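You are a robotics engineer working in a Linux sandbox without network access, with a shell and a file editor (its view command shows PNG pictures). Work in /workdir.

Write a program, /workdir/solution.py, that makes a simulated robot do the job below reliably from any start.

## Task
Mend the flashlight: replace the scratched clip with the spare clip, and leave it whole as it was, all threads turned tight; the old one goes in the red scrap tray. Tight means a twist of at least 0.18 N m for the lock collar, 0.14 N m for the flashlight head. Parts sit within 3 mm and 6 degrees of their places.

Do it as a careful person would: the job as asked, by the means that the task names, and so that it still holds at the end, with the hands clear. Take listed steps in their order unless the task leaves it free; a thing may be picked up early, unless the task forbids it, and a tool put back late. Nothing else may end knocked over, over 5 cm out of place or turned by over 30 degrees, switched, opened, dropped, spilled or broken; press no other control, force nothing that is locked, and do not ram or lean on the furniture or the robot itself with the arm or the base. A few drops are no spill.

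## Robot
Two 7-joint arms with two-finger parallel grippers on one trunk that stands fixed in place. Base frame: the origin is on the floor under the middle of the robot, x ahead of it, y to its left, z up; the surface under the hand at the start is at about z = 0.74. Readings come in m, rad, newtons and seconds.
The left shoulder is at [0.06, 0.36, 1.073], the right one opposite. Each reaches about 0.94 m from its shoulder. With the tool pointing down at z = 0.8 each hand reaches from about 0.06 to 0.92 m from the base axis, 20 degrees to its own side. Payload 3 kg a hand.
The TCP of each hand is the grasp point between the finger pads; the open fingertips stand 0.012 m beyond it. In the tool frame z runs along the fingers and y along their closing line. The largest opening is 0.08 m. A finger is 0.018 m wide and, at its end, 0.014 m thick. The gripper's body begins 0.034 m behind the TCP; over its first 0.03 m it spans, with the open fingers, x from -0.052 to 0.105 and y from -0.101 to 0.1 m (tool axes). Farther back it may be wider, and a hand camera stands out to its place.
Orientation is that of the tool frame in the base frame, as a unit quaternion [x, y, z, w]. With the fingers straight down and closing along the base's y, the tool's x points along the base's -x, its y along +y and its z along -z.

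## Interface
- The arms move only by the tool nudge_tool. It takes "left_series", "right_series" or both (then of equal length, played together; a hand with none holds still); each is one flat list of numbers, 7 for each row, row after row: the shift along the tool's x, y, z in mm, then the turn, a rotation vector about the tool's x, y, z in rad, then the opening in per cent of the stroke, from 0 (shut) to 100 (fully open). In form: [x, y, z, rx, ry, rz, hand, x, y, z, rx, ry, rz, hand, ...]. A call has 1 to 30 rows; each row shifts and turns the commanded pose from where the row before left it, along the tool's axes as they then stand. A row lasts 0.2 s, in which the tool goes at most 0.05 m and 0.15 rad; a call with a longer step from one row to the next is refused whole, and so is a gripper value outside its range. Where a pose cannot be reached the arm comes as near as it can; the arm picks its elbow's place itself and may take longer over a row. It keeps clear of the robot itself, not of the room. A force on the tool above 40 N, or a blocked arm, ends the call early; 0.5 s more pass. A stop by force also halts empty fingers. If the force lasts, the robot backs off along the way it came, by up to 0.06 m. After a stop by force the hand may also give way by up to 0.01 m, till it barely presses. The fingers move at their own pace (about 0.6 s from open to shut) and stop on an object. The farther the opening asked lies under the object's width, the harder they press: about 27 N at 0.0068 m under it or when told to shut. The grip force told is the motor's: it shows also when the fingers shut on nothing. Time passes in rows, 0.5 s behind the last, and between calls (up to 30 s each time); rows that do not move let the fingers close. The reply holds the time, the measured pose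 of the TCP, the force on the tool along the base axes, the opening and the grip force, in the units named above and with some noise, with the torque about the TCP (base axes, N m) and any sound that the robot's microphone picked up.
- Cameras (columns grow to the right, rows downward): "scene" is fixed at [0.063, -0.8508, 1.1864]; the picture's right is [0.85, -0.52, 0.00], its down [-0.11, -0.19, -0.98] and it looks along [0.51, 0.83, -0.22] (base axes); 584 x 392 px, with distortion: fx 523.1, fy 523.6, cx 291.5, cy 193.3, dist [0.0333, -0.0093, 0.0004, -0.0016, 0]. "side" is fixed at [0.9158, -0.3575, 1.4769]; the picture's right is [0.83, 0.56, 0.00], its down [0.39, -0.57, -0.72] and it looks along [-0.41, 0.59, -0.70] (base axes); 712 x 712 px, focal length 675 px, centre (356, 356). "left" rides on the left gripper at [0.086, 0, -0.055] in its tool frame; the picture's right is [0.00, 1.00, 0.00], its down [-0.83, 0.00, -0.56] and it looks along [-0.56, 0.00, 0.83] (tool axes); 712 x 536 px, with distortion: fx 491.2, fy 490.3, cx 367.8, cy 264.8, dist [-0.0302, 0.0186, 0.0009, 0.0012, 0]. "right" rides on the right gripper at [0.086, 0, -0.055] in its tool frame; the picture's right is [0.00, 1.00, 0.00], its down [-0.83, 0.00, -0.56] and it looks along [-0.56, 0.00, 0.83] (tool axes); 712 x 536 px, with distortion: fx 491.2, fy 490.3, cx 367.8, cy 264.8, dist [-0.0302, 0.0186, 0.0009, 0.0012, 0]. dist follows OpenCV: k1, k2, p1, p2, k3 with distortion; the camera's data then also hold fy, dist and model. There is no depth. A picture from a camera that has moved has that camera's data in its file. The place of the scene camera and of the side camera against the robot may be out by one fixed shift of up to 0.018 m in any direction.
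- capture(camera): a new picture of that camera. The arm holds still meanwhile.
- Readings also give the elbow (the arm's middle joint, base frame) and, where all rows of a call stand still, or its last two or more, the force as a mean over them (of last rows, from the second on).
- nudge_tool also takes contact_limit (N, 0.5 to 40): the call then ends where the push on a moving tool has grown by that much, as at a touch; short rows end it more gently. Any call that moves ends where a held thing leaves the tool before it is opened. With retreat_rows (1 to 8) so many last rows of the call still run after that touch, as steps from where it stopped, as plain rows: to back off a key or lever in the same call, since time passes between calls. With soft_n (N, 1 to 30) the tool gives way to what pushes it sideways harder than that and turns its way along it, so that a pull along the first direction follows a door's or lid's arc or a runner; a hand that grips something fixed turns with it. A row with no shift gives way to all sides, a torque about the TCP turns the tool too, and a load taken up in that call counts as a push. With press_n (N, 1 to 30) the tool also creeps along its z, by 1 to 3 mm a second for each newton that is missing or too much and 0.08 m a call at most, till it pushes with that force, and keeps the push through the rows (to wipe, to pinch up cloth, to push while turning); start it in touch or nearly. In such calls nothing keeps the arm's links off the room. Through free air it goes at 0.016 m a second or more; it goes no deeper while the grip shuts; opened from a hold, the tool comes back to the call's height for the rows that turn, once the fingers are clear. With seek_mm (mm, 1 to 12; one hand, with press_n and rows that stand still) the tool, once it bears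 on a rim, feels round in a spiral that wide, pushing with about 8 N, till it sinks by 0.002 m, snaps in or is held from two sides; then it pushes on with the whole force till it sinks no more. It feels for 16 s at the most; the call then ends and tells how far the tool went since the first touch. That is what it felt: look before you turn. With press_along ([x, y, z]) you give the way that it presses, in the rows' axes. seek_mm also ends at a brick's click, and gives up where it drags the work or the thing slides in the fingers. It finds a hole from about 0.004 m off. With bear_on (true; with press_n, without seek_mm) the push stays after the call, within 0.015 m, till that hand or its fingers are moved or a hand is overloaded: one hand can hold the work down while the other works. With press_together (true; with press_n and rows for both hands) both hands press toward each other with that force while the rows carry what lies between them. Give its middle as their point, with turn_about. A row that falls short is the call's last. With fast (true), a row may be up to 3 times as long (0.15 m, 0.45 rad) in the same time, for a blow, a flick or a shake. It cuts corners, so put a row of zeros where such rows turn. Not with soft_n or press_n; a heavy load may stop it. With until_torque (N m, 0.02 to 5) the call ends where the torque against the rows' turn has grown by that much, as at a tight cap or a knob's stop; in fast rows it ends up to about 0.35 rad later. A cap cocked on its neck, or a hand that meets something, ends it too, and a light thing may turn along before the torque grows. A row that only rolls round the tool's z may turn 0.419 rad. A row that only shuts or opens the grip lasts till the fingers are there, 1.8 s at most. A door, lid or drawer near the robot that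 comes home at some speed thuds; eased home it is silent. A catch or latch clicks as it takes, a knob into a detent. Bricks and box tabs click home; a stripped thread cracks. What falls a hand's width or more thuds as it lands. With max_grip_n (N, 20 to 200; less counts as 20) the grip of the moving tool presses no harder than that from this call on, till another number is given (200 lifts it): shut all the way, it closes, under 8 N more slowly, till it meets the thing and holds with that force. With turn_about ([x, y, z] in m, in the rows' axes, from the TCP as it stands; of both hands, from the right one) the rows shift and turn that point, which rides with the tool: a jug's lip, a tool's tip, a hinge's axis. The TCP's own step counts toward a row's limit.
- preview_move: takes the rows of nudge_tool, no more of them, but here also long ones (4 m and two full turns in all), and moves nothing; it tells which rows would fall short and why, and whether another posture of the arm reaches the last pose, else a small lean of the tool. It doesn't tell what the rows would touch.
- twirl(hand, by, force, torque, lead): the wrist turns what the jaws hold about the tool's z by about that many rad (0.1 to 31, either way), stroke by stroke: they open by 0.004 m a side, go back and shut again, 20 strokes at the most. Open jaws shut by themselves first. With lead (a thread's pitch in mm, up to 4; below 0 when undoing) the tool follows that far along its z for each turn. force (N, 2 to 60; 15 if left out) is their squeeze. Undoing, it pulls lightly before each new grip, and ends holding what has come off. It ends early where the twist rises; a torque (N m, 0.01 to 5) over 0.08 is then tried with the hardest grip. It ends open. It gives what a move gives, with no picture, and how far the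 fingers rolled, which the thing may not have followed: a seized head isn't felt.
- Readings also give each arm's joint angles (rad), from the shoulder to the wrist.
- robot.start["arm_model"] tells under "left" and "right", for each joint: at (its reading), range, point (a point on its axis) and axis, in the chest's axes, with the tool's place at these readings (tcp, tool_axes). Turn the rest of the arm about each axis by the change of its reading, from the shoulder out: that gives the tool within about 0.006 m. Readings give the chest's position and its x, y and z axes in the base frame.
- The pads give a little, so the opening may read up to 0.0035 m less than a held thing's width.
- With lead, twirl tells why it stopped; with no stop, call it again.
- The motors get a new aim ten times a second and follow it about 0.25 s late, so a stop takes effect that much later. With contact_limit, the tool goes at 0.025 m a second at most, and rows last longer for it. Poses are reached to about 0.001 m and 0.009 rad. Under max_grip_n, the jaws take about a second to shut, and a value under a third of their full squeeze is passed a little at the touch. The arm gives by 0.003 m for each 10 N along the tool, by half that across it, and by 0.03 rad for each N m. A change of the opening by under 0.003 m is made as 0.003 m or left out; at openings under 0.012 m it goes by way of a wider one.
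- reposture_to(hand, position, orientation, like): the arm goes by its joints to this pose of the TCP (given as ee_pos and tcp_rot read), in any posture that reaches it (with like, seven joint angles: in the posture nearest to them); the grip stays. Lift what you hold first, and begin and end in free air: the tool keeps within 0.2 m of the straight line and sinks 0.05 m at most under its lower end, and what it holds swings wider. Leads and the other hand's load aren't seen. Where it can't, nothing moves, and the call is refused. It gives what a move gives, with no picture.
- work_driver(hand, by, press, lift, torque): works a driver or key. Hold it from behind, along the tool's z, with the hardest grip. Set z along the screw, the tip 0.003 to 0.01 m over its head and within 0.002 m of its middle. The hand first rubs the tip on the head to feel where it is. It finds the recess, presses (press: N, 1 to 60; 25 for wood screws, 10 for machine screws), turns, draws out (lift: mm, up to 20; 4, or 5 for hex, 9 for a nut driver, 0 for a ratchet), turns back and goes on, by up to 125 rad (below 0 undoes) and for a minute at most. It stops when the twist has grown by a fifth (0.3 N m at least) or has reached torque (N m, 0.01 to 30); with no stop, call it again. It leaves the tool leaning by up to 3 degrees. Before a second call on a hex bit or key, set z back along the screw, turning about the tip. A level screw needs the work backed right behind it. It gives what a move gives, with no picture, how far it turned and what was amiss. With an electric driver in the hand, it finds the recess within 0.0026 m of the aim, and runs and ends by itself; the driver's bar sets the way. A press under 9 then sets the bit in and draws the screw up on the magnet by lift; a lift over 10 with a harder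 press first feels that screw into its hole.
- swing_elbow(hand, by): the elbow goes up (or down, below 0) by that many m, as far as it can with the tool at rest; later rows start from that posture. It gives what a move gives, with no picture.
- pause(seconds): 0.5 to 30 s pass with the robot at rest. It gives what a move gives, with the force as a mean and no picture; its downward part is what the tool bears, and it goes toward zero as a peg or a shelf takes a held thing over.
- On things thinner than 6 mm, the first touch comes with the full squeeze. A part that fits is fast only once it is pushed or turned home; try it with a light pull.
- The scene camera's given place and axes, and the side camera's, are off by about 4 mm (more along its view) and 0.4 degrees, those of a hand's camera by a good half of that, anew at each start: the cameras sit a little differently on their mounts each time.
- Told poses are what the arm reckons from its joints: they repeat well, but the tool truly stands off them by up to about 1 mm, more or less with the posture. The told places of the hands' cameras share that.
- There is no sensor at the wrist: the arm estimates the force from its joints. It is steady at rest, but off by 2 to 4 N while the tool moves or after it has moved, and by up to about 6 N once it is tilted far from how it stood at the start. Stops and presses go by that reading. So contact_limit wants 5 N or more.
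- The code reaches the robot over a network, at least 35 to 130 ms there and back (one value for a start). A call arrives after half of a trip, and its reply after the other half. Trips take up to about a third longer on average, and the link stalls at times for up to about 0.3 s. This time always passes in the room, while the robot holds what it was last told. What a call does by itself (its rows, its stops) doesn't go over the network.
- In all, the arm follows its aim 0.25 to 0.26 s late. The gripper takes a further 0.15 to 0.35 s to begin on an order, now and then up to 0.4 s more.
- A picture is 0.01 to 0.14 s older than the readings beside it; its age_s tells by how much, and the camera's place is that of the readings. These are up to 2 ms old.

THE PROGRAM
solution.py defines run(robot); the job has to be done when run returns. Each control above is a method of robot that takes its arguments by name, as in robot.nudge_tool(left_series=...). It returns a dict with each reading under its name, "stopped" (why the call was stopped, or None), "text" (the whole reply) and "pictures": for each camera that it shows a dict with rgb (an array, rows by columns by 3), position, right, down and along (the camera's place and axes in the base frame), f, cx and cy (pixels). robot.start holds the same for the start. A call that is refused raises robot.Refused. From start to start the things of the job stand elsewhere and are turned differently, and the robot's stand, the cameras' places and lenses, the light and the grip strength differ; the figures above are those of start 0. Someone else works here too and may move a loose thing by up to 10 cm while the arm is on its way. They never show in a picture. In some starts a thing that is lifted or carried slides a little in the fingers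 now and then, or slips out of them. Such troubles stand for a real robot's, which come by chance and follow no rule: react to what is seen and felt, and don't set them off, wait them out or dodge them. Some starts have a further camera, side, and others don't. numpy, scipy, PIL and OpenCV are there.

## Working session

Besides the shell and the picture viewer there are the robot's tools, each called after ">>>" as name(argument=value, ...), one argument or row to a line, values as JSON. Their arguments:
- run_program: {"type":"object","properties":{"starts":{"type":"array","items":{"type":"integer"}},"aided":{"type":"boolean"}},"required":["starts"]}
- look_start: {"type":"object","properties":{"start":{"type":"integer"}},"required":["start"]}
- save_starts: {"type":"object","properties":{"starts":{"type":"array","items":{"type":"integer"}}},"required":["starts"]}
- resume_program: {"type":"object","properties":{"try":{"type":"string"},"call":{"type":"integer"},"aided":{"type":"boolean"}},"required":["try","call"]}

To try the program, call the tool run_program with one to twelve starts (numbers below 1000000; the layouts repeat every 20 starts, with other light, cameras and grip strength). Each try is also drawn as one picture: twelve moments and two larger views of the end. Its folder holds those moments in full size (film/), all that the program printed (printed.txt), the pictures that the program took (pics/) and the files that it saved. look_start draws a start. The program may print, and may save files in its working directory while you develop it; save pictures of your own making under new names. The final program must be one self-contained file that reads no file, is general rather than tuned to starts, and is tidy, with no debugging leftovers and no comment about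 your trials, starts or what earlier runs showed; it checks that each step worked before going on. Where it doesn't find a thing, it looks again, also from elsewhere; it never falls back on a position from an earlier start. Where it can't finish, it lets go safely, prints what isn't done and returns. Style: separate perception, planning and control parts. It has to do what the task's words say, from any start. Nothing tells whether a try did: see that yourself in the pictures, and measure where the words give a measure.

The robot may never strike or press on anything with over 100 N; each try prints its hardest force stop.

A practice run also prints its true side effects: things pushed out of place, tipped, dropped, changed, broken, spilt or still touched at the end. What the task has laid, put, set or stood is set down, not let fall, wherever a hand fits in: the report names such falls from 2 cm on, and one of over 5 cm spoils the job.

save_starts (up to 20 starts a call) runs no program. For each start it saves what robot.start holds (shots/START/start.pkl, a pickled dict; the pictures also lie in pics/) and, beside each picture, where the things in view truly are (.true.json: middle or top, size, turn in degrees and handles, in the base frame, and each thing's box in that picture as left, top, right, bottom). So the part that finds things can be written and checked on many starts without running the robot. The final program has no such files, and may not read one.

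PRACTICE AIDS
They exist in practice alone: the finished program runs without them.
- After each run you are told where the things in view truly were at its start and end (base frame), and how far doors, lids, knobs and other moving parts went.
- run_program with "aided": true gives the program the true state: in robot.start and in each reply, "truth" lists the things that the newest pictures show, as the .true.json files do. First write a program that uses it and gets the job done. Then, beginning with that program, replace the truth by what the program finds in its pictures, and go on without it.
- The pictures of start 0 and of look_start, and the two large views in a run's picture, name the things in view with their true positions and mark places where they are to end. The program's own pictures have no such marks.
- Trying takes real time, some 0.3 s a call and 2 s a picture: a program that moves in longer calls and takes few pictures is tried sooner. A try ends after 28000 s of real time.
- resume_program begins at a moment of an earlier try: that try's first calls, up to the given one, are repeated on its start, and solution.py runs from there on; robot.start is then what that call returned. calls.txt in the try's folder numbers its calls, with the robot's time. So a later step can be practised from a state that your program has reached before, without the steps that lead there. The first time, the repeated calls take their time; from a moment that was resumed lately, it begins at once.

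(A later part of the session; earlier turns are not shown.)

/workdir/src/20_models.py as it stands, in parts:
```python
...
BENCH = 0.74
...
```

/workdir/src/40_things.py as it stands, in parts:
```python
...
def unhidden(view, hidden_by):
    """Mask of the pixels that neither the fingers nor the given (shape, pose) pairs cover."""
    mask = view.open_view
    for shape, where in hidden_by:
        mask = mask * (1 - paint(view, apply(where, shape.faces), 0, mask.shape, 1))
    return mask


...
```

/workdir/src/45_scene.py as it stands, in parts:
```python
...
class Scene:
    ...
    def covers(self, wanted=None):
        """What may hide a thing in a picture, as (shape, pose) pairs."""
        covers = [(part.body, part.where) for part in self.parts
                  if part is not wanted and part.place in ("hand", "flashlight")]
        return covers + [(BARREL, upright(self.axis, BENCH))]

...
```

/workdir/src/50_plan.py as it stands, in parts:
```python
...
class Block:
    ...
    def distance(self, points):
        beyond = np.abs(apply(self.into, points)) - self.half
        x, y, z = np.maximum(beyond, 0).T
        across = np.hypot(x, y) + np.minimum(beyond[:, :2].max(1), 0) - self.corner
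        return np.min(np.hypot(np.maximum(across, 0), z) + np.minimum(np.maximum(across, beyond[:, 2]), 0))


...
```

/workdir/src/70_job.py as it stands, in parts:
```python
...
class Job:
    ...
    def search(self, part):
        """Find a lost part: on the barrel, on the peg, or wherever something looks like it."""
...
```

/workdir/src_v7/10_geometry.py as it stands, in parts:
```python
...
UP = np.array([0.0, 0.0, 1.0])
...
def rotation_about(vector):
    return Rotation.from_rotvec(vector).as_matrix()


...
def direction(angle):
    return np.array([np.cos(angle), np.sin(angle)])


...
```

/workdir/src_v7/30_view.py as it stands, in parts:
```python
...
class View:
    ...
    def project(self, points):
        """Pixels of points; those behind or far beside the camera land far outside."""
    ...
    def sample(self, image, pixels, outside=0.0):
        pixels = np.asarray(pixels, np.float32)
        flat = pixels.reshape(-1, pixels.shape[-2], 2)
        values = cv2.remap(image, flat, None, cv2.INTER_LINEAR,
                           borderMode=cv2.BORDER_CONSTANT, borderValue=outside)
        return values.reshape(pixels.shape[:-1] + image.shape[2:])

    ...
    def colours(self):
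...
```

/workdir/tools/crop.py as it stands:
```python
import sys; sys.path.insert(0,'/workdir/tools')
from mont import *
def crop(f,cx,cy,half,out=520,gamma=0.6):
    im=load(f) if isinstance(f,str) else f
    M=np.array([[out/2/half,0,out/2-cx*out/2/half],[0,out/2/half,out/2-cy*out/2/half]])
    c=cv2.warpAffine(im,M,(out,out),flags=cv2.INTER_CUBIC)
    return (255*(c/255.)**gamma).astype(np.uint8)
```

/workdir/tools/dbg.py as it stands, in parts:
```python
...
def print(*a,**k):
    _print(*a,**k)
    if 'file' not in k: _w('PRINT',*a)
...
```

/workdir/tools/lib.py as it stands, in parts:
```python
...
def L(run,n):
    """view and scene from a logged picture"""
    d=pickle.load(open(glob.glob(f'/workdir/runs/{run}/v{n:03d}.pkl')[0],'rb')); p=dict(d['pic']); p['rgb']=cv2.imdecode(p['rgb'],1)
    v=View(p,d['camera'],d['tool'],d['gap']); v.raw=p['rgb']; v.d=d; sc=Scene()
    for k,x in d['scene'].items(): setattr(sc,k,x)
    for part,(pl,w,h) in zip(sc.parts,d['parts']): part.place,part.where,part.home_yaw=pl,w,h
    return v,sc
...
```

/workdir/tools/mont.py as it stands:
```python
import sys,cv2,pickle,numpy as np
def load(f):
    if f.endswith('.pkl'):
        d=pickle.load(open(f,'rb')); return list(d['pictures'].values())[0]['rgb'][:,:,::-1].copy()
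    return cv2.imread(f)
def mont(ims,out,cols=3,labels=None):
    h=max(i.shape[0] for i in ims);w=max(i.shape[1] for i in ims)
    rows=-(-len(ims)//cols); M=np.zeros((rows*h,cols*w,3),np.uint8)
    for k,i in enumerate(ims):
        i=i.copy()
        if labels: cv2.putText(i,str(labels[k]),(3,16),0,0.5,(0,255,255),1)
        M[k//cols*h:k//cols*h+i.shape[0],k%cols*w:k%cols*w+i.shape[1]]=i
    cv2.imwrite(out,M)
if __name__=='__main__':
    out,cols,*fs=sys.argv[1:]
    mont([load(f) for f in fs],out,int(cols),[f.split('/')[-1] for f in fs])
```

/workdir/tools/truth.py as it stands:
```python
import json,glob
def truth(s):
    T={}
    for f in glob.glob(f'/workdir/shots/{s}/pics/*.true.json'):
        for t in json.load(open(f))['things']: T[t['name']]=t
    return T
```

```bash
cd /workdir/tools && cat > t79.py <<'P'
# features of true and false suspects
from lib import *
import re,os
from multiprocessing import Pool
def feats(v,sc,p):
    out=[]
    mask=unhidden(v,sc.covers())
    for r0,r1 in ((.035,.075),):
        sh=[]
        for a in np.arange(8)*np.pi/4:
            pts=np.array([(*(p[:2]+r*direction(a+d)),BENCH) for r in np.linspace(r0,r1,6) for d in (-.25,0,.25)])
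            px=v.project(pts); seen=v.sample(mask,px)>.5
            good=np.maximum.reduce([v.sample(v.colours[c],px) for c in ('wood','red','blue')])>.5
            sh.append((good[seen].mean() if seen.sum()>3 else np.nan))
        out.append(np.array(sh))
    return out[0]
def one(run):
    res=[]; n=None; k=0
    for l in open(f'/workdir/runs/{run}/log.txt'):
        if ' look v' in l: n=int(l.split()[1][1:])
        if ' suspects (' in l:
            k+=1
            if k>12: break
            name=re.search(r"\('([^']*)'",l).group(1)
            pts=[np.array([float(x) for x in m.split(',')])/1000 for m in re.findall(r'array\(\[([^\]]*)\]',l)]
            t=re.search(r"'centre': \[([^\]]*)\]",l); t=np.array([float(x) for x in t.group(1).split(',')]) if t else None
            v,sc=L(run,n)
            for p in pts:
                if distance(p[:2],sc.axis)>.5: continue
                true=t is not None and t[2]>.7 and distance(p[:2],t[:2])<.05
                res.append((run,n,name,true,((p[:2]-sc.axis)*1000).round().astype(int).tolist(),feats(v,sc,p)))
    return res
if __name__=='__main__':
    runs=[os.path.basename(d) for d in sorted(glob.glob('/workdir/runs/04[23]_*')+glob.glob('/workdir/runs/027_*')) if os.path.exists(d+'/log.txt')]
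    R=sum(Pool(2).map(one,runs),[]); pickle.dump(R,open('/tmp/susp.pkl','wb'))
    print(len(R))
    seen=set()
    for r in R:
        if r[3] and (r[0],r[2],tuple(np.round(np.array(r[4])/30))) not in seen:
            seen.add((r[0],r[2],tuple(np.round(np.array(r[4])/30)))); print(r[0],r[1],r[2],r[4],np.round(r[5],1),'mean %.2f'%np.nanmean(r[5]))
P
timeout 550 python3 t79.py 2>&1 | tail -60
```

```text
612
027_start46 41 lanyard ring [-144, 38] [1.  1.  1.  1.  0.8 1.  1.  1. ] mean 0.97
027_start47 29 scratched clip [-20, -233] [1.  0.8 1.  1.  1.  1.  1.  1. ] mean 0.98
027_start47 29 scratched clip [-36, -212] [0.8 1.  1.  1.  1.  1.  0.9 0.9] mean 0.95
027_start47 41 scratched clip [25, -233] [0.8 0.7 1.  1.  1.  1.  1.  1. ] mean 0.94
027_start47 41 scratched clip [64, -219] [0.9 0.5 0.6 0.9 1.  0.8 1.  1. ] mean 0.85
027_start47 41 scratched clip [4, -217] [0.9 0.8 1.  1.  1.  1.  1.  0.8] mean 0.94
027_start47 59 lanyard ring [-80, 75] [1.  1.  1.  1.  1.  1.  1.  0.9] mean 0.99
027_start48 49 top [64, 120] [1.  0.8 1.  1.  1.  1.  1.  1. ] mean 0.98
027_start48 57 top [-49, 95] [0.9 1.  1.  1.  1.  1.  0.9 0.8] mean 0.95
027_start48 65 top [-79, 78] [0.8 1.  1.  1.  1.  1.  1.  0.9] mean 0.97
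027_start48 71 top [-115, 54] [1. 1. 1. 1. 1. 1. 1. 1.] mean 1.00
027_start50 29 scratched clip [-30, -171] [1.  0.9 1.  1.  1.  0.9 1.  0.9] mean 0.98
027_start50 73 scratched clip [-2, -206] [1.  0.8 1.  0.8 1.  1.  1.  1. ] mean 0.95
027_start51 38 scratched clip [-92, 90] [1.  1.  0.6 0.7 1.  1.  1.  1. ] mean 0.92
027_start51 38 scratched clip [-104, 72] [1.  0.9 0.5 0.8 1.  0.9 1.  1. ] mean 0.90
027_start51 46 scratched clip [-113, 76] [1.  1.  0.6 0.9 1.  1.  1.  1. ] mean 0.94
027_start51 46 scratched clip [-117, 69] [1.  1.  0.6 1.  1.  0.9 1.  1. ] mean 0.94
027_start51 68 scratched clip [-143, 76] [1.  0.6 0.8 1.  0.8 1.  0.9 0.9] mean 0.89
027_start51 128 scratched clip [-143, 75] [1.  0.6 0.8 1.  0.8 1.  0.9 1. ] mean 0.89
027_start52 30 spare clip [-108, 129] [0.8 1.  0.8 1.  1.  1.  1.  0.8] mean 0.94
027_start52 35 spare clip [-159, 161] [1.  0.9 1.  1.  0.6 0.8 1.  1. ] mean 0.91
027_start54 60 top [-7, 92] [1.  1.  1.  0.9 0.8 0.9 0.8 0.9] mean 0.94
027_start55 56 top [32, 104] [1.  0.9 0.9 1.  1.  0.9 0.9 1. ] mean 0.97
027_start55 64 top [-74, 116] [1.  0.9 0.9 1.  1.  1.  1.  1. ] mean 0.98
027_start56 50 top [92, 168] [nan 1.  1.  1.  0.8 0.9 1.  1. ] mean 0.96
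027_start56 50 top [44, 150] [0.9 0.7 1.  1.  1.  1.  1.  1. ] mean 0.95
027_start56 69 top [-82, 76] [1.  1.  1.  1.  1.  1.  1.  0.9] mean 0.99
027_start57 45 lanyard ring [-113, 30] [1.  1.  1.  1.  1.  1.  0.4 0.9] mean 0.92
027_start57 67 top [-52, 220] [1.  0.3 0.  0.4 1.  1.  1.  1. ] mean 0.71
027_start57 83 top [-80, 238] [nan nan 0.  0.3 0.8 1.  1.  nan] mean 0.62
027_start57 88 top [-43, 210] [1.  0.8 nan nan 1.  1.  1.  1. ] mean 0.97
042_start65 29 scratched clip [-130, -168] [0.9 1.  0.9 1.  1.  1.  1.  1. ] mean 0.99
042_start65 29 scratched clip [-141, -155] [0.9 1.  1.  1.  0.8 1.  0.9 0.9] mean 0.95
042_start65 53 scratched clip [-110, 29] [1.  1.  1.  0.9 1.  1.  1.  1. ] mean 0.99
042_start65 65 scratched clip [-161, -6] [1.  1.  1.  0.8 0.5 0.8 1.  1. ] mean 0.89
042_start65 73 scratched clip [-166, -2] [1.  1.  1.  0.8 0.5 0.8 1.  0.9] mean 0.86
042_start70 22 grip ring [53, 94] [0.8 1.  1.  0.8 1.  0.8 1.  1. ] mean 0.94
042_start73 17 lanyard ring [31, 106] [1.  1.  1.  1.  1.  0.9 0.9 1. ] mean 0.99
042_start77 30 spare clip [-77, -145] [1.  1.  0.9 0.6 0.8 1.  1.  1. ] mean 0.92
042_start77 30 spare clip [-117, -104] [0.9 1.  1.  1.  1.  1.  1.  0.8] mean 0.97
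042_start77 30 spare clip [-97, -109] [1.  1.  1.  1.  0.8 0.9 0.9 0.8] mean 0.93
042_start77 42 spare clip [-96, 86] [1.  0.8 0.9 0.9 1.  1.  0.8 1. ] mean 0.92
042_start77 48 spare clip [-156, 55] [1.  1.  0.8 0.9 0.5 0.9 1.  0.6] mean 0.84
042_start77 48 spare clip [-170, 92] [1.  1.  1.  0.6 0.2 0.6 0.9 0.8] mean 0.78
042_start77 54 spare clip [-103, 57] [1.  1.  0.9 0.9 1.  1.  0.3 1. ] mean 0.89
042_start77 54 spare clip [-116, 47] [1.  1.  0.9 1.  1.  1.  0.5 0.8] mean 0.90
042_start77 74 spare clip [-157, 93] [1.  1.  1.  1.  0.7 1.  1.  1. ] mean 0.96
042_start77 87 spare clip [-206, 130] [0.7 1.  0.8 nan nan nan 0.7 1. ] mean 0.84
043_start155 35 spare clip [10, -66] [1.  0.9 0.9 0.8 1.  0.9 0.9 0.8] mean 0.91
043_start58 34 spare clip [159, -95] [0.2 0.7 1.  1.  1.  0.5 0.9 0.5] mean 0.72
043_start62 34 grip ring [-33, 121] [0.8 1.  1.  1.  1.  0.8 1.  1. ] mean 0.95
043_start63 26 scratched clip [-81, -38] [0.9 0.9 1.  1.  1.  0.9 0.9 1. ] mean 0.96
043_start63 26 scratched clip [-123, -53] [0.8 0.9 1.  1.  1.  1.  0.9 1. ] mean 0.95
043_start70 26 scratched clip [24, -92] [1.  0.8 0.8 0.9 1.  1.  0.9 0.8] mean 0.91
043_start70 26 scratched clip [31, -52] [1.  1.  1.  0.9 0.9 1.  0.8 1. ] mean 0.95
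043_start70 26 scratched clip [-1, -47] [0.8 0.9 1.  0.7 1.  1.  1.  0.7] mean 0.89
043_start70 35 scratched clip [-185, 104] [1.  1.  1.  0.3 nan 0.3 1.  0.9] mean 0.78
043_start77 40 lanyard ring [-57, 89] [1.  1.  1.  1.  1.  1.  1.  0.9] mean 0.99
```

```bash
cd /workdir && cat src/30_view.py
```

```text
# ======================================================================================
# Perception: pictures and outlines
# ======================================================================================


def ramp(values, low, high):
    """0 at low, 1 at high; low may be the greater of the two."""
    return np.clip((values - low) / (high - low), 0, 1)


class View:
    """A picture with its camera, and maps that tell how well each pixel fits a colour."""

    def __init__(self, picture, camera=None, tool=None, gap=None):
        self.rgb = cv2.GaussianBlur(picture["rgb"].astype(np.float32), (0, 0), 0.8)
        self.camera = told_camera(picture) if camera is None else camera
        self.tool, self.gap = tool, gap
        self.focal = np.array([picture["f"], picture.get("fy", picture["f"])])
        self.centre = np.array([picture["cx"], picture["cy"]])
        self.distortion = np.array(picture.get("dist", np.zeros(5)), float)
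        self.size = np.array(self.rgb.shape[1::-1])

    def project(self, points):
        """Pixels of points; those behind or far beside the camera land far outside."""
        local = apply(inverse(self.camera), points)
        x, y = np.moveaxis(local[..., :2] / np.maximum(local[..., 2:], 0.005), -1, 0)
        k1, k2, p1, p2, k3 = self.distortion
        r2 = np.minimum(x * x + y * y, 1.5)
        radial = 1 + r2 * (k1 + r2 * (k2 + r2 * k3))
        cross = np.clip(2 * x * y, -1.5, 1.5)
        u = x * radial + p1 * cross + p2 * (r2 + 2 * np.minimum(x * x, 1.5))
        v = y * radial + p2 * cross + p1 * (r2 + 2 * np.minimum(y * y, 1.5))
        pixels = np.stack([u, v], -1) * self.focal + self.centre
        return np.where(local[..., 2:] > 0.005, pixels, -1e4)

    def scale(self, point):
        """Pixels per metre at a point."""
        return self.focal[0] / distance(point, self.camera[:3, 3])

    def on_plane(self, pixel, height):
        """The point at a given height that a pixel shows."""
        ray = self.camera[:3, :3] @ (*(np.subtract(pixel, self.centre) / self.focal), 1.0)
        return self.camera[:3, 3] + ray * (height - self.camera[2, 3]) / min(ray[2], -0.05)

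    def sample(self, image, pixels, outside=0.0):
        pixels = np.asarray(pixels, np.float32)
        flat = pixels.reshape(-1, pixels.shape[-2], 2)
        values = cv2.remap(image, flat, None, cv2.INTER_LINEAR,
                           borderMode=cv2.BORDER_CONSTANT, borderValue=outside)
        return values.reshape(pixels.shape[:-1] + image.shape[2:])

    @cached_property
    def open_view(self):
        mask = np.ones(self.rgb.shape[:2], np.float32)
        if self.tool is not None:
            for corners in finger_blocks(self.gap):
                pixels = self.project(apply(self.tool, corners)).round().astype(np.int32)
                cv2.fillConvexPoly(mask, cv2.convexHull(pixels), 0.0)
        return mask

    @cached_property
    def tones(self):
        """Log red/green, log green/blue and brightness, all relative to the bench's wood."""
        logs = np.log(self.rgb + 4)
        a, b = logs[..., 0] - logs[..., 1], logs[..., 1] - logs[..., 2]
        light = self.rgb.mean(2)
        wood = (a > 0.08) & (a < 0.55) & (b > 0.18) & (b < 0.65) & (light > 80)
        if wood.mean() < 0.02:
            return a - 0.22, b - 0.33, light / 140
        return a - np.median(a[wood]), b - np.median(b[wood]), light / np.median(light[wood])

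    @cached_property
    def colours(self):
        a, b, light = self.tones
        lit = ramp(light, 0.04, 0.10)
        maps = {
            "green": ramp(0.75 * b - a, 0.12, 0.36) * ramp(a, 0.05, -0.1) * lit,
            "orange": ramp(a, 0.18, 0.38) * ramp(b, -0.08, 0.1) * lit,
            "red": ramp(a, 0.30, 0.55) * ramp(b, 0.15, -0.02) * lit,
            "blue": ramp(a + b, -0.68, -0.98) * ramp(b, -0.3, -0.42) * lit,
            "black": ramp(light + 0.3 * np.clip(a + b, -0.55, 0.2), 0.38, 0.08),
            "dark": ramp(np.log(light + 0.02), -0.6, -2.2),
            "grey": ramp(np.hypot(a + 0.2, b + 0.32), 0.32, 0.18) * ramp(light, 0.15, 0.3),
            "white": ramp(b, -0.14, -0.2) * ramp(np.abs(a + 0.16), 0.2, 0.12) * ramp(light, 0.5, 0.7),
            "wood": ramp(np.hypot(a - 0.03, b - 0.03), 0.24, 0.18) * ramp(light, 0.25, 0.4),
        }
        return {name: image.astype(np.float32) for name, image in maps.items()}

    @cached_property
    def paper(self):
        """Mask of large white sheets, with whatever is printed on them."""
        white = ((self.colours["white"] > 0.5) & (self.open_view > 0.5)).astype(np.uint8)
        white = cv2.morphologyEx(white, cv2.MORPH_OPEN, np.ones((7, 7)))
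        white = cv2.morphologyEx(white, cv2.MORPH_CLOSE, np.ones((11, 11)))
        mask = np.zeros(white.shape, np.float32)
        for contour in cv2.findContours(white, cv2.RETR_EXTERNAL, cv2.CHAIN_APPROX_SIMPLE)[0]:
            if cv2.contourArea(contour) > 4000:
                cv2.fillConvexPoly(mask, cv2.convexHull(contour), 1.0)
        return mask


def told_camera(picture):
    axes = np.column_stack([picture["right"], picture["down"], picture["along"]])
    return pose(picture["position"], Rotation.from_matrix(axes).as_matrix())


def paint(view, faces, corner, shape, zoom):
    """Mask of faces (in the base frame) in a zoomed window of the picture."""
    mask = np.zeros(shape, np.uint8)
    pixels = np.clip((view.project(faces) - corner) * zoom, -2e4, 2e4)
    for face in (pixels * 8).round().astype(np.int32):
        cv2.fillConvexPoly(mask, face, 1, shift=3)
    return mask


def outline(view, shape, where, hidden_by=()):
    """Visible outline of a shape: its points, their pixels and the outward normals there."""
    zoom = 3
    ends = view.project(apply(where, shape.edges))
    pixels, along = ends.mean(1), ends[:, 1] - ends[:, 0]
    length = np.linalg.norm(along, axis=1, keepdims=True)
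    normals = along[:, ::-1] * (1, -1) / np.maximum(length, 1e-6)
    usable = (length[:, 0] > 0.5) & np.all((pixels > 3) & (pixels < view.size - 4), axis=1)
    if not usable.any():
        return np.zeros((0, 3)), np.zeros((0, 2)), np.zeros((0, 2))
    points, pixels, normals = shape.points[usable], pixels[usable], normals[usable]
    corner = pixels.min(0) - 8
    window = ((pixels.max(0) + 8 - corner) * zoom).astype(int)[::-1]

    def at(mask, step):
        column, row = ((pixels + step * normals - corner) * zoom).round().astype(int).T
        return mask[row, column].astype(int)

    body = paint(view, apply(where, shape.faces), corner, window, zoom)
    side = at(body, -0.9) - at(body, 0.9)
    keep = (side != 0) & (at(body, -3) - at(body, 3) == side)
    keep &= view.sample(view.open_view, pixels + 3 * side[:, None] * normals) > 0.5
    for other, other_pose in hidden_by:
        cover = paint(view, apply(other_pose, other.faces), corner, window, zoom)
        keep &= at(cover, -4) + at(cover, 0) + at(cover, 4) == 0
    return points[keep], pixels[keep], (normals * side[:, None])[keep]


def find_edges(view, colour, pixels, normals, reach):
    """Along each normal, where the colour ends, and how distinctly (0 to 1).

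    Without a colour, as for bright metal, any change in the picture counts.
    """
    steps = np.arange(-reach - 4, reach + 4.1, 0.5)
    lines = pixels[:, None] + steps[None, :, None] * normals[:, None]
    rgb = np.sqrt(view.sample(view.rgb, lines))
    if colour is None:
        profile = ndimage.uniform_filter1d(rgb, 5, axis=1)
        drop = np.tanh(np.linalg.norm(profile[:, :-8] - profile[:, 8:], axis=2) / 3)
    else:
        profile = ndimage.uniform_filter1d(view.sample(view.colours[colour], lines), 5, axis=1)
        drop = profile[:, :-8] - profile[:, 8:]
    steps = steps[4:-4]
    best = np.argmax(drop * (1 - 0.3 * np.abs(steps) / (reach + 2)), axis=1)
    contrast = ((rgb[:, 3:-5] - rgb[:, 5:-3]) ** 2).sum(2) ** 2
    contrast *= np.abs(steps - steps[best, None]) <= 1.5
    offsets = (contrast * steps).sum(1) / (contrast.sum(1) + 1e-9)
    return offsets, np.clip(drop[np.arange(len(best)), best], 0, 1)


def adjust(sightings, count, reach):
    """Numbers, of about unit size, that lay outlines on the edges in the pictures.

    Each sighting is (view, shape, place, hidden_by), where place gives the shape's pose for a set
    of numbers. One more number allows for blur, which makes things look a little fatter or thinner.
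    Also returns the share of the outlines that then lies on an edge.
    """
    numbers, support = np.zeros(count), 0.0
    for search in (reach, reach, reach / 2, max(reach / 4, 3), 3):
        slopes, offsets, strengths = [], [], []
        for view, shape, place, hidden_by in sightings:
            points, pixels, normals = outline(view, shape, place(numbers), hidden_by)
            if len(points) == 0:
                continue
            offset, strength = find_edges(view, shape.colour, pixels, normals, search)
            here, *nudged = [view.project(apply(place(numbers + step), points))
                             for step in np.vstack([np.zeros(count), 0.01 * np.eye(count)])]
            slopes.append(((np.array(nudged) - here) * normals).sum(2).T / 0.01)
            offsets.append(offset + ((pixels - here) * normals).sum(1))
            strengths.append(strength)
        if sum(map(len, offsets)) < 10:
            return np.zeros(count), 0.0
        slope, offset, strength = np.vstack(slopes), np.hstack(offsets), np.hstack(strengths)
        slope = np.column_stack([slope, np.full(len(slope), 0.6)])
        step = np.zeros(count + 1)
        for width in np.geomspace(search, max(search / 6, 0.7), 8):
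            weight = strength / (1 + ((offset - slope @ step) / width) ** 2) ** 2 / 4
            step = np.linalg.solve(slope.T @ (weight[:, None] * slope) + np.eye(count + 1),
                                   slope.T @ (weight * offset) - (*numbers, 0))
        numbers = numbers + step[:-1]
        support = float(np.mean((np.abs(offset - slope @ step) < 1.5) & (strength > 0.15)))
    return numbers, support


def fit_pose(views, shapes, guess, spread, hidden_by=(), reach=12):
    """Pose of a thing's shapes near guess, and its support; spread bounds three shifts and three turns."""

    def place(numbers):
        return moved(guess, numbers * spread)

    numbers, support = adjust([(view, shape, place, hidden_by) for view in views for shape in shapes], 6, reach)
    return place(numbers), support
```

```bash
cd /workdir/tools && python3 - <<'P'
import pickle,numpy as np
R=pickle.load(open('/tmp/susp.pkl','rb'))
F=[r for r in R if not r[3]]
print(len(F))
from collections import defaultdict
B=defaultdict(list)
for r in F: B[tuple((np.round(np.array(r[4])/60)*60).astype(int))].append(np.nanmean(r[5]))
for k in sorted(B): print(k,len(B[k]),'min %.2f med %.2f max %.2f'%(np.min(B[k]),np.median(B[k]),np.max(B[k])))
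P
```

```text
493
(np.int64(-300), np.int64(0)) 1 min 0.07 med 0.07 max 0.07
(np.int64(-240), np.int64(-300)) 3 min 0.86 med 0.86 max 0.87
(np.int64(-240), np.int64(-180)) 1 min 0.56 med 0.56 max 0.56
(np.int64(-240), np.int64(-120)) 2 min 0.13 med 0.45 max 0.77
(np.int64(-240), np.int64(-60)) 3 min 0.77 med 0.78 max 0.78
(np.int64(-240), np.int64(0)) 2 min 0.77 med 0.78 max 0.78
(np.int64(-240), np.int64(60)) 1 min 0.15 med 0.15 max 0.15
(np.int64(-240), np.int64(120)) 27 min 0.33 med 0.85 max 0.91
(np.int64(-240), np.int64(180)) 10 min 0.72 med 0.80 max 0.88
(np.int64(-180), np.int64(60)) 2 min 0.78 med 0.78 max 0.78
(np.int64(-180), np.int64(120)) 19 min 0.81 med 0.91 max 0.93
(np.int64(-180), np.int64(240)) 4 min 0.68 med 0.71 max 0.76
(np.int64(-180), np.int64(360)) 2 min 0.25 med 0.38 max 0.52
(np.int64(-120), np.int64(-120)) 2 min 0.94 med 0.95 max 0.96
(np.int64(-120), np.int64(0)) 9 min 0.99 med 1.00 max 1.00
(np.int64(-120), np.int64(240)) 12 min 0.57 med 0.73 max 0.84
(np.int64(-60), np.int64(-300)) 1 min 0.99 med 0.99 max 0.99
(np.int64(-60), np.int64(-180)) 5 min 0.94 med 0.94 max 0.97
(np.int64(-60), np.int64(-120)) 11 min 0.92 med 0.97 max 0.99
(np.int64(-60), np.int64(0)) 84 min 0.84 med 0.93 max 0.98
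(np.int64(0), np.int64(-180)) 1 min 0.96 med 0.96 max 0.96
(np.int64(0), np.int64(-120)) 4 min 0.90 med 0.91 max 0.95
(np.int64(0), np.int64(-60)) 27 min 0.90 med 0.93 max 0.98
(np.int64(0), np.int64(0)) 39 min 0.84 med 0.92 max 0.97
(np.int64(0), np.int64(60)) 4 min 0.95 med 0.96 max 0.97
(np.int64(60), np.int64(-420)) 2 min 0.75 med 0.75 max 0.76
(np.int64(60), np.int64(0)) 1 min 0.93 med 0.93 max 0.93
(np.int64(60), np.int64(60)) 2 min 0.86 med 0.92 max 0.97
(np.int64(60), np.int64(240)) 2 min 0.85 med 0.88 max 0.92
(np.int64(120), np.int64(-480)) 5 min 0.82 med 0.83 max 0.85
(np.int64(120), np.int64(-420)) 20 min 0.58 med 0.88 max 0.91
(np.int64(120), np.int64(-360)) 60 min 0.65 med 0.85 max 0.94
(np.int64(120), np.int64(-240)) 9 min 0.86 med 0.87 max 0.90
(np.int64(120), np.int64(-180)) 5 min 0.59 med 0.62 max 0.70
(np.int64(120), np.int64(-120)) 17 min 0.58 med 0.72 max 0.75
(np.int64(120), np.int64(180)) 2 min 0.85 med 0.85 max 0.85
(np.int64(120), np.int64(240)) 5 min 0.46 med 0.54 max 0.78
(np.int64(180), np.int64(-480)) 2 min 0.44 med 0.44 max 0.44
(np.int64(180), np.int64(-420)) 9 min 0.45 med 0.75 max 0.86
(np.int64(180), np.int64(-360)) 21 min 0.60 med 0.67 max 0.86
(np.int64(180), np.int64(-300)) 12 min 0.90 med 0.92 max 1.00
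(np.int64(180), np.int64(-240)) 1 min 0.81 med 0.81 max 0.81
(np.int64(180), np.int64(-180)) 2 min 0.33 med 0.34 max 0.36
(np.int64(180), np.int64(-120)) 3 min 0.65 med 0.65 max 0.76
(np.int64(180), np.int64(-60)) 4 min 0.65 med 0.67 max 0.68
(np.int64(240), np.int64(-420)) 14 min 0.59 med 0.84 max 0.96
(np.int64(240), np.int64(-300)) 10 min 0.73 med 0.74 max 0.97
(np.int64(240), np.int64(-180)) 1 min 0.72 med 0.72 max 0.72
(np.int64(240), np.int64(-120)) 5 min 0.60 med 0.61 max 0.71
(np.int64(240), np.int64(120)) 1 min 1.00 med 1.00 max 1.00
(np.int64(300), np.int64(240)) 1 min 0.58 med 0.58 max 0.58
(np.int64(360), np.int64(180)) 1 min 0.00 med 0.00 max 0.00
```

View /workdir/runs/043_start77/film.png

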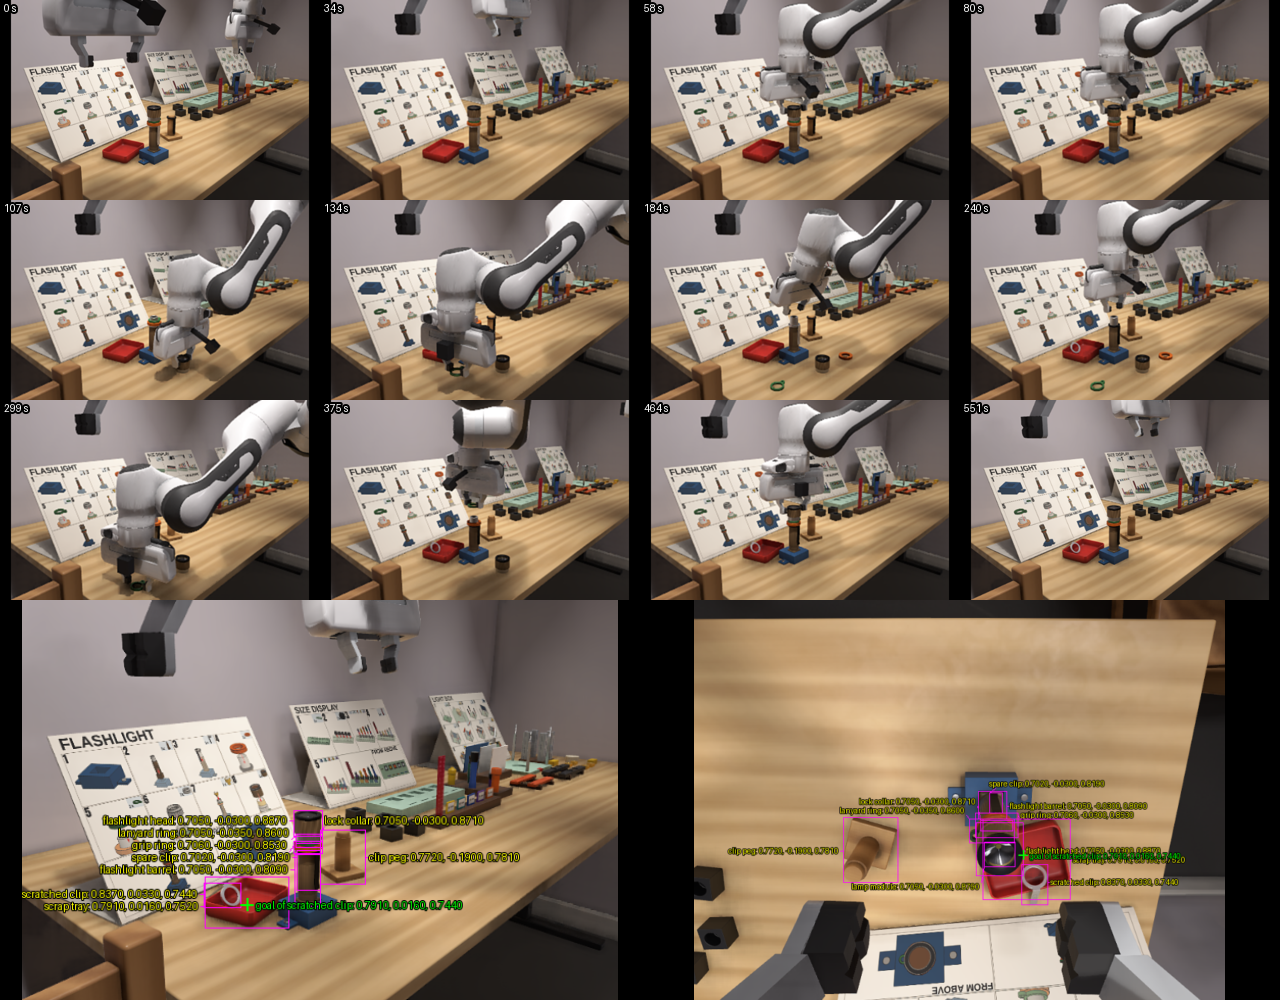

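```bash
cd /workdir && grep -nE "tray|scratched" runs/043_start77/log.txt | cut -c1-260 | sed -n 1,40p
```

```text
5:      find_tray [791.8 15.1 740.0] y106.1 t0.0
22:      find_tray [790.7 15.1 740.0] y105.8 t0.0
75:      find_tray [790.6 15.3 740.0] y105.6 t0.0
104:      find_tray [790.7 15.4 740.0] y105.5 t0.0
134:      find_tray [790.9 15.2 740.0] y105.6 t0.0
135:      plan_pick ('scratched clip', 'right', '[-1.4 -0.0 7.1] y0.0 l20.0', 'world', '[703.7 -30.0 852.1] y-0.3 l20.0')
139:      measure_seated ('scratched clip', '[704.9 -30.6 845.0] y2.0 t0.0')
147:      comes_off ('scratched clip', True)
149:      choose_place ('tray', '[776.9 15.2 798.5] y179.6 t30.4', 'tool', '[774.3 15.2 805.0] y-180.0 l10.2')
150:#106 t200 r travel<hover_over<put_in_tray<put<scrap_old_clip [774.0 15.5 908.4] y179.7 l9.9 gap33.9 G33 Fz 1.4 Tz -0.05  
151:#107 t201 r travel<hover_over<put_in_tray<put<scrap_old_clip [774.0 15.3 894.9] y179.6 l9.9 gap33.9 G32 Fz -0.4 Tz 0.04  
152:      look v025 #108 check_load<hover_over<put_in_tray<put<scrap_old_cl scratched clip [0.791, 0.015, 0.867] y89.0 t30
153:      fit_grasp scratched clip sup 0.88 change mm [0.3 0.1 0.2] deg [ 0.  -0.6  0.2] -> [776.8 15.2 888.3] y178.9 t29.4
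154:      find_tray [791.4 15.8 740.0] y105.3 t0.0
155:#109 t203 r travel<put_in_tray<put<scrap_old_clip [774.1 15.0 854.6] y-179.4 l11.1 gap33.9 G33 Fz 1.9 Tz 0.0  
156:#110 t207 r lower<set_down<put_in_tray<put<scrap_old_clip [774.2 15.4 799.4] y-179.4 l11.1 gap33.9 G33 Fz 1.0 Tz -0.02  
157:#111 t208 r set_fingers<let_go<put_in_tray<put<scrap_old_clip [774.2 15.3 799.3] y-179.4 l11.1 gap48.1 G0 Fz 1.1 Tz -0.01  
158:#112 t210 r lift<let_go<put_in_tray<put<scrap_old_clip [774.1 15.1 845.1] y-179.4 l11.1 gap48.1 G0 Fz -0.8 Tz -0.06  
159:#113 t216 r travel<look_down_on<overviews<tray_is_filled<check [615.0 -58.8 1114.7] y0.2 l14.1 gap48.1 G0 Fz 0.4 Tz -0.1  
160:      look v026 #114 look_down_on<overviews<tray_is_filled<check_tray<p 
166:      find_tray [790.7 15.4 740.0] y105.6 t0.0
167:      lies_in_tray True
175:      find_tray [790.6 15.3 740.0] y105.6 t0.0
211:      find_tray [790.7 15.5 740.0] y105.7 t0.0
247:      find_tray [790.6 15.3 740.0] y105.6 t0.0
273:      find_tray [790.6 15.3 740.0] y105.7 t0.0
284:      find_tray [790.6 15.1 740.0] y105.6 t0.0
326:      find_tray [790.5 15.6 740.0] y105.7 t0.0
458:#326 t551 r travel<look_down_on<overviews<tray_is_filled<check [616.2 -59.7 1115.2] y0.1 l14.3 gap53.6 G0 Fz -0.7 Tz -0.1  
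459:      look v062 #327 look_down_on<overviews<tray_is_filled<check_tray 
460:      find_tray [790.7 15.4 740.0] y105.7 t0.0
461:      lies_in_tray True
```

```bash
cd /workdir && ls runs/043_start77 | grep -v '^v[0-9]' ; ls runs/040_start157; cat tools/truth.py | head -30; grep -rl "truly, at the end" runs/040_start157 | head
```

```text
calls.txt
film
film.png
log.txt
pics
printed.txt
solution.py
calls.txt
film
film.png
pics
printed.txt
solution.py
import json,glob
def truth(s):
    T={}
    for f in glob.glob(f'/workdir/shots/{s}/pics/*.true.json'):
        for t in json.load(open(f))['things']: T[t['name']]=t
    return T
```

```bash
cd /workdir/tools && cat > t80.py <<'P'
from lib import *
import os,re
pat=sys.argv[1:]
for d in sorted(sum([glob.glob('/workdir/runs/'+p) for p in pat],[])):
    if not os.path.exists(d+'/log.txt'): continue
    last=None
    for f in sorted(glob.glob(d+'/v*.pkl'))[::-1][:8]:
        t=pickle.load(open(f,'rb')).get('truth',{})
        if 'scratched clip' in t and 'scrap tray' in t: last=t; break
    if not last: continue
    c,tr=last['scratched clip'],last['scrap tray']
    rel=rotation_about(-np.radians(tr['yaw'])*UP)@(np.array(c['centre'])-tr['centre'])
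    log=open(d+'/log.txt').read()
    cp=re.findall(r"choose_place \('tray', '(.*?)', 'tool', '(.*?)'",log)
    sd=re.findall(r"lower<set_down<put_in_tray\S* \[\S+ \S+ (\S+)\].*?Tz \S+ (STOP)?",log)
    print(os.path.basename(d)[:12].ljust(12),'L%2d'%(int(d.split('start')[1])%20),(rel[:2]*1000).round(),'z',c['centre'][2],'tilt',c.get('tilt'),c.get('foot_top_z'),'tray',round(tr['yaw']),cp[-1][0][-13:] if cp else '',cp[-1][1][-20:] if cp else '',sd[-1] if sd else '')
P
python3 t80.py '026_*' '028_*' '029_*' '036_*' '042_*' '043_*'
```

```text
026_start33  L13 [1. 7.] z 0.746 tilt 57 [0.714, 0.778] tray -99  y164.7 t45.7  776.5] y165.0 l25.7 ('771.0', '')
026_start34  L14 [-1.  7.] z 0.746 tilt 57 [0.714, 0.778] tray -126  y150.3 t45.7  776.5] y150.0 l25.8 ('770.6', '')
026_start35  L15 [1. 7.] z 0.748 tilt 62 [0.712, 0.785] tray -92  y179.9 t45.7 776.9] y-180.0 l25.7 ('770.4', '')
026_start36  L16 [0. 7.] z 0.746 tilt 57 [0.714, 0.778] tray -90 y-179.6 t45.8 776.4] y-180.0 l25.6 ('771.5', '')
026_start37  L17 [-11.  -8.] z 0.76 tilt 90 [0.735, 0.786] tray 106 y-165.1 t30.4 790.6] y-165.0 l10.2 ('784.7', '')
026_start38  L18 [0. 7.] z 0.746 tilt 57 [0.714, 0.778] tray -90 y-179.6 t45.7 776.3] y-180.0 l25.7 ('770.5', '')
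026_start39  L19 [15. 16.] z 0.746 tilt 57 [0.714, 0.778] tray -1 y-150.1 t35.4 786.2] y-150.0 l15.4 ('780.0', '')
026_start41  L 1 [ 1. -7.] z 0.746 tilt 57 [0.714, 0.778] tray 169  y-89.9 t35.4  786.3] y-90.0 l15.4 ('779.9', '')
026_start42  L 2 [1. 7.] z 0.746 tilt 57 [0.714, 0.778] tray -90 y-179.8 t45.7 776.5] y-180.0 l25.7 ('770.7', '')
026_start43  L 3 [-1.  5.] z 0.748 tilt 62 [0.712, 0.785] tray -90  y179.7 t45.8 776.4] y-180.0 l25.6 ('771.1', '')
026_start44  L 4 [  4. -11.] z 0.746 tilt 57 [0.714, 0.778] tray -20  y105.1 t40.6  781.5] y105.0 l20.5 ('775.4', '')
026_start45  L 5 [-1. -7.] z 0.746 tilt 57 [0.714, 0.778] tray 78  y164.8 t45.7  776.3] y165.0 l25.7 ('770.5', '')
028_start58  L18 [0. 5.] z 0.746 tilt 57 [0.714, 0.778] tray -90  y179.8 t45.8 775.8] y-180.0 l25.4 ('769.8', '')
028_start59  L19 [17. 16.] z 0.746 tilt 57 [0.714, 0.778] tray -1 y-150.0 t35.5 786.4] y-150.0 l15.4 ('780.4', '')
028_start60  L 0 [0. 6.] z 0.746 tilt 57 [0.714, 0.778] tray -90 y-179.6 t45.7 776.4] y-180.0 l25.7 ('771.2', '')
028_start61  L 1 [ 2. -8.] z 0.746 tilt 57 [0.714, 0.778] tray 169  y-90.2 t33.4  787.8] y-90.0 l13.6 ('781.8', '')
028_start62  L 2 [0. 7.] z 0.746 tilt 57 [0.714, 0.778] tray -90  y179.8 t45.8 776.6] y-180.0 l25.6 ('770.2', '')
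028_start63  L 3 [-1.  7.] z 0.746 tilt 57 [0.714, 0.778] tray -90 y-179.8 t45.8 776.0] y-180.0 l25.6 ('770.2', '')
028_start64  L 4 [ 15. -15.] z 0.746 tilt 57 [0.714, 0.778] tray -20  y134.6 t35.4  786.4] y135.0 l15.5 ('780.6', '')
028_start65  L 5 [-1. -7.] z 0.746 tilt 57 [0.714, 0.778] tray 78  y165.0 t45.7  776.6] y165.0 l25.7 ('770.6', '')
028_start66  L 6 [-13.  10.] z 0.76 tilt 90 [0.735, 0.786] tray 99 ] y30.1 t35.4 4 786.1] y30.0 l15.4 ('779.2', '')
028_start67  L 7 [1. 6.] z 0.746 tilt 57 [0.714, 0.778] tray -90  y180.0 t45.8 777.0] y-180.0 l25.6 ('770.7', '')
028_start68  L 8 [0. 7.] z 0.746 tilt 57 [0.714, 0.778] tray -90 y-173.0 t45.6 776.9] y-180.0 l25.7 ('770.9', '')
028_start69  L 9 [1. 8.] z 0.746 tilt 57 [0.714, 0.778] tray -90  y179.5 t45.7 776.7] y-180.0 l25.8 ('770.6', '')
029_start59  L19 [15. 13.] z 0.746 tilt 57 [0.714, 0.778] tray -1 y-135.2 t30.4 790.6] y-135.0 l10.2 ('784.9', '')
029_start70  L10 [0. 5.] z 0.746 tilt 57 [0.714, 0.778] tray -90 y-179.9 t45.7 776.4] y-180.0 l25.7 ('770.4', '')
029_start71  L11 [1. 6.] z 0.748 tilt 62 [0.712, 0.785] tray -151  y119.6 t45.8  776.4] y120.0 l25.5 ('770.1', '')
029_start72  L12 [2. 7.] z 0.746 tilt 57 [0.714, 0.778] tray -8 y-105.0 t43.1 780.1] y-105.0 l12.9 ('774.1', '')
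029_start73  L13 [1. 7.] z 0.746 tilt 57 [0.714, 0.778] tray -99  y164.9 t45.7  776.3] y165.0 l25.7 ('771.3', '')
029_start74  L14 [-2.  6.] z 0.748 tilt 62 [0.712, 0.785] tray -126  y149.9 t45.8  776.7] y150.0 l25.6 ('771.2', '')
029_start75  L15 [-0.  6.] z 0.746 tilt 57 [0.714, 0.778] tray -92 y-180.0 t47.0 775.1] y-180.0 l27.1 ('768.7', '')
029_start76  L16 [1. 6.] z 0.746 tilt 57 [0.714, 0.778] tray -90  y179.9 t46.9 775.6] y-180.0 l27.2 ('770.3', '')
029_start77  L17 [-2. -7.] z 0.746 tilt 57 [0.714, 0.778] tray 106 y-165.2 t30.3 790.3] y-165.0 l10.3 ('784.1', '')
029_start78  L18 [0. 8.] z 0.746 tilt 57 [0.714, 0.778] tray -90  y179.7 t45.8 776.5] y-180.0 l25.6 ('770.6', '')
029_start79  L19 [17. 20.] z 0.746 tilt 57 [0.714, 0.778] tray -2 y-149.6 t33.4 787.2] y-150.0 l13.6 ('781.4', '')
029_start84  L 4 [ 12. -16.] z 0.746 tilt 57 [0.714, 0.778] tray -20  y135.1 t35.5  786.1] y135.0 l15.4 ('779.6', '')
036_start112 L12 [2. 7.] z 0.746 tilt 57 [0.714, 0.778] tray -8 y-105.0 t43.1 779.5] y-105.0 l12.9 ('774.0', '')
036_start113 L13 [2. 7.] z 0.746 tilt 57 [0.714, 0.778] tray -99  y165.0 t45.8  776.9] y165.0 l25.6 ('771.5', '')
036_start117 L17 [-1. -7.] z 0.746 tilt 57 [0.714, 0.778] tray 105 y-165.3 t30.3 790.3] y-165.0 l10.3 ('784.7', '')
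036_start122 L 2 [1. 6.] z 0.746 tilt 57 [0.714, 0.778] tray -90  y179.9 t45.7 776.3] y-180.0 l25.7 ('768.5', '')
042_start155 L15 [-0.  7.] z 0.746 tilt 57 [0.714, 0.778] tray -92  y179.8 t45.7 777.0] y-180.0 l25.8 ('770.6', '')
042_start58  L18 [0. 5.] z 0.746 tilt 57 [0.714, 0.778] tray -90 y-179.6 t45.9 776.7] y-180.0 l25.4 ('770.4', '')
042_start62  L 2 [-1.  6.] z 0.748 tilt 62 [0.712, 0.785] tray -90 y-179.8 t45.7 776.1] y-180.0 l25.8 ('770.4', '')
042_start63  L 3 [-24.  30.] z 0.778 tilt 137 [0.744, 0.813] tray -90 y-179.5 t47.0 775.5] y-180.0 l27.1 
042_start65  L 5 [ 68. 101.] z 0.77 tilt 180 [0.74, 0.799] tray 77  y165.1 t45.8  776.3] y165.0 l25.6 
042_start70  L10 [198.  84.] z 0.756 tilt 90 [0.731, 0.782] tray -90  y179.8 t45.7 776.7] y-180.0 l25.8 
042_start73  L13 [ -2. -23.] z 0.76 tilt 90 [0.735, 0.786] tray -99  y165.3 t45.7  776.8] y165.0 l25.8 
042_start77  L17 [ 2. -8.] z 0.746 tilt 57 [0.714, 0.778] tray 105 y-149.9 t30.2 790.2] y-150.0 l10.3 ('783.9', '')
043_start155 L15 [-0.  4.] z 0.746 tilt 57 [0.714, 0.778] tray -92  y179.6 t47.0 775.1] y-180.0 l27.1 ('769.0', '')
043_start58  L18 [0. 5.] z 0.746 tilt 57 [0.714, 0.778] tray -90 y-180.0 t45.7 776.6] y-180.0 l25.7 ('770.6', '')
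043_start62  L 2 [-1.  6.] z 0.748 tilt 62 [0.712, 0.785] tray -90  y179.9 t45.7 776.1] y-180.0 l25.8 ('770.3', '')
043_start63  L 3 [-2.  2.] z 0.76 tilt 90 [0.735, 0.786] tray -90  y-94.6 t94.9  765.8] y-180.0 l4.9 ('766.5', 'STOP')
043_start65  L 5 [-1. -7.] z 0.746 tilt 57 [0.714, 0.778] tray 78  y165.2 t45.7  776.3] y165.0 l25.8 ('770.7', '')
043_start70  L10 [-2.  1.] z 0.76 tilt 90 [0.735, 0.786] tray -90  y-98.1 t79.9 0.6 773.5] y0.0 l5.0 ('767.5', '')
043_start73  L13 [1. 7.] z 0.746 tilt 57 [0.714, 0.778] tray -99  y164.9 t45.8  776.9] y165.0 l25.6 ('771.3', '')
043_start77  L17 [  5. -49.] z 0.744 tilt 53 [0.711, 0.777] tray 105  y179.6 t30.4 805.0] y-180.0 l10.2 ('799.4', '')
```

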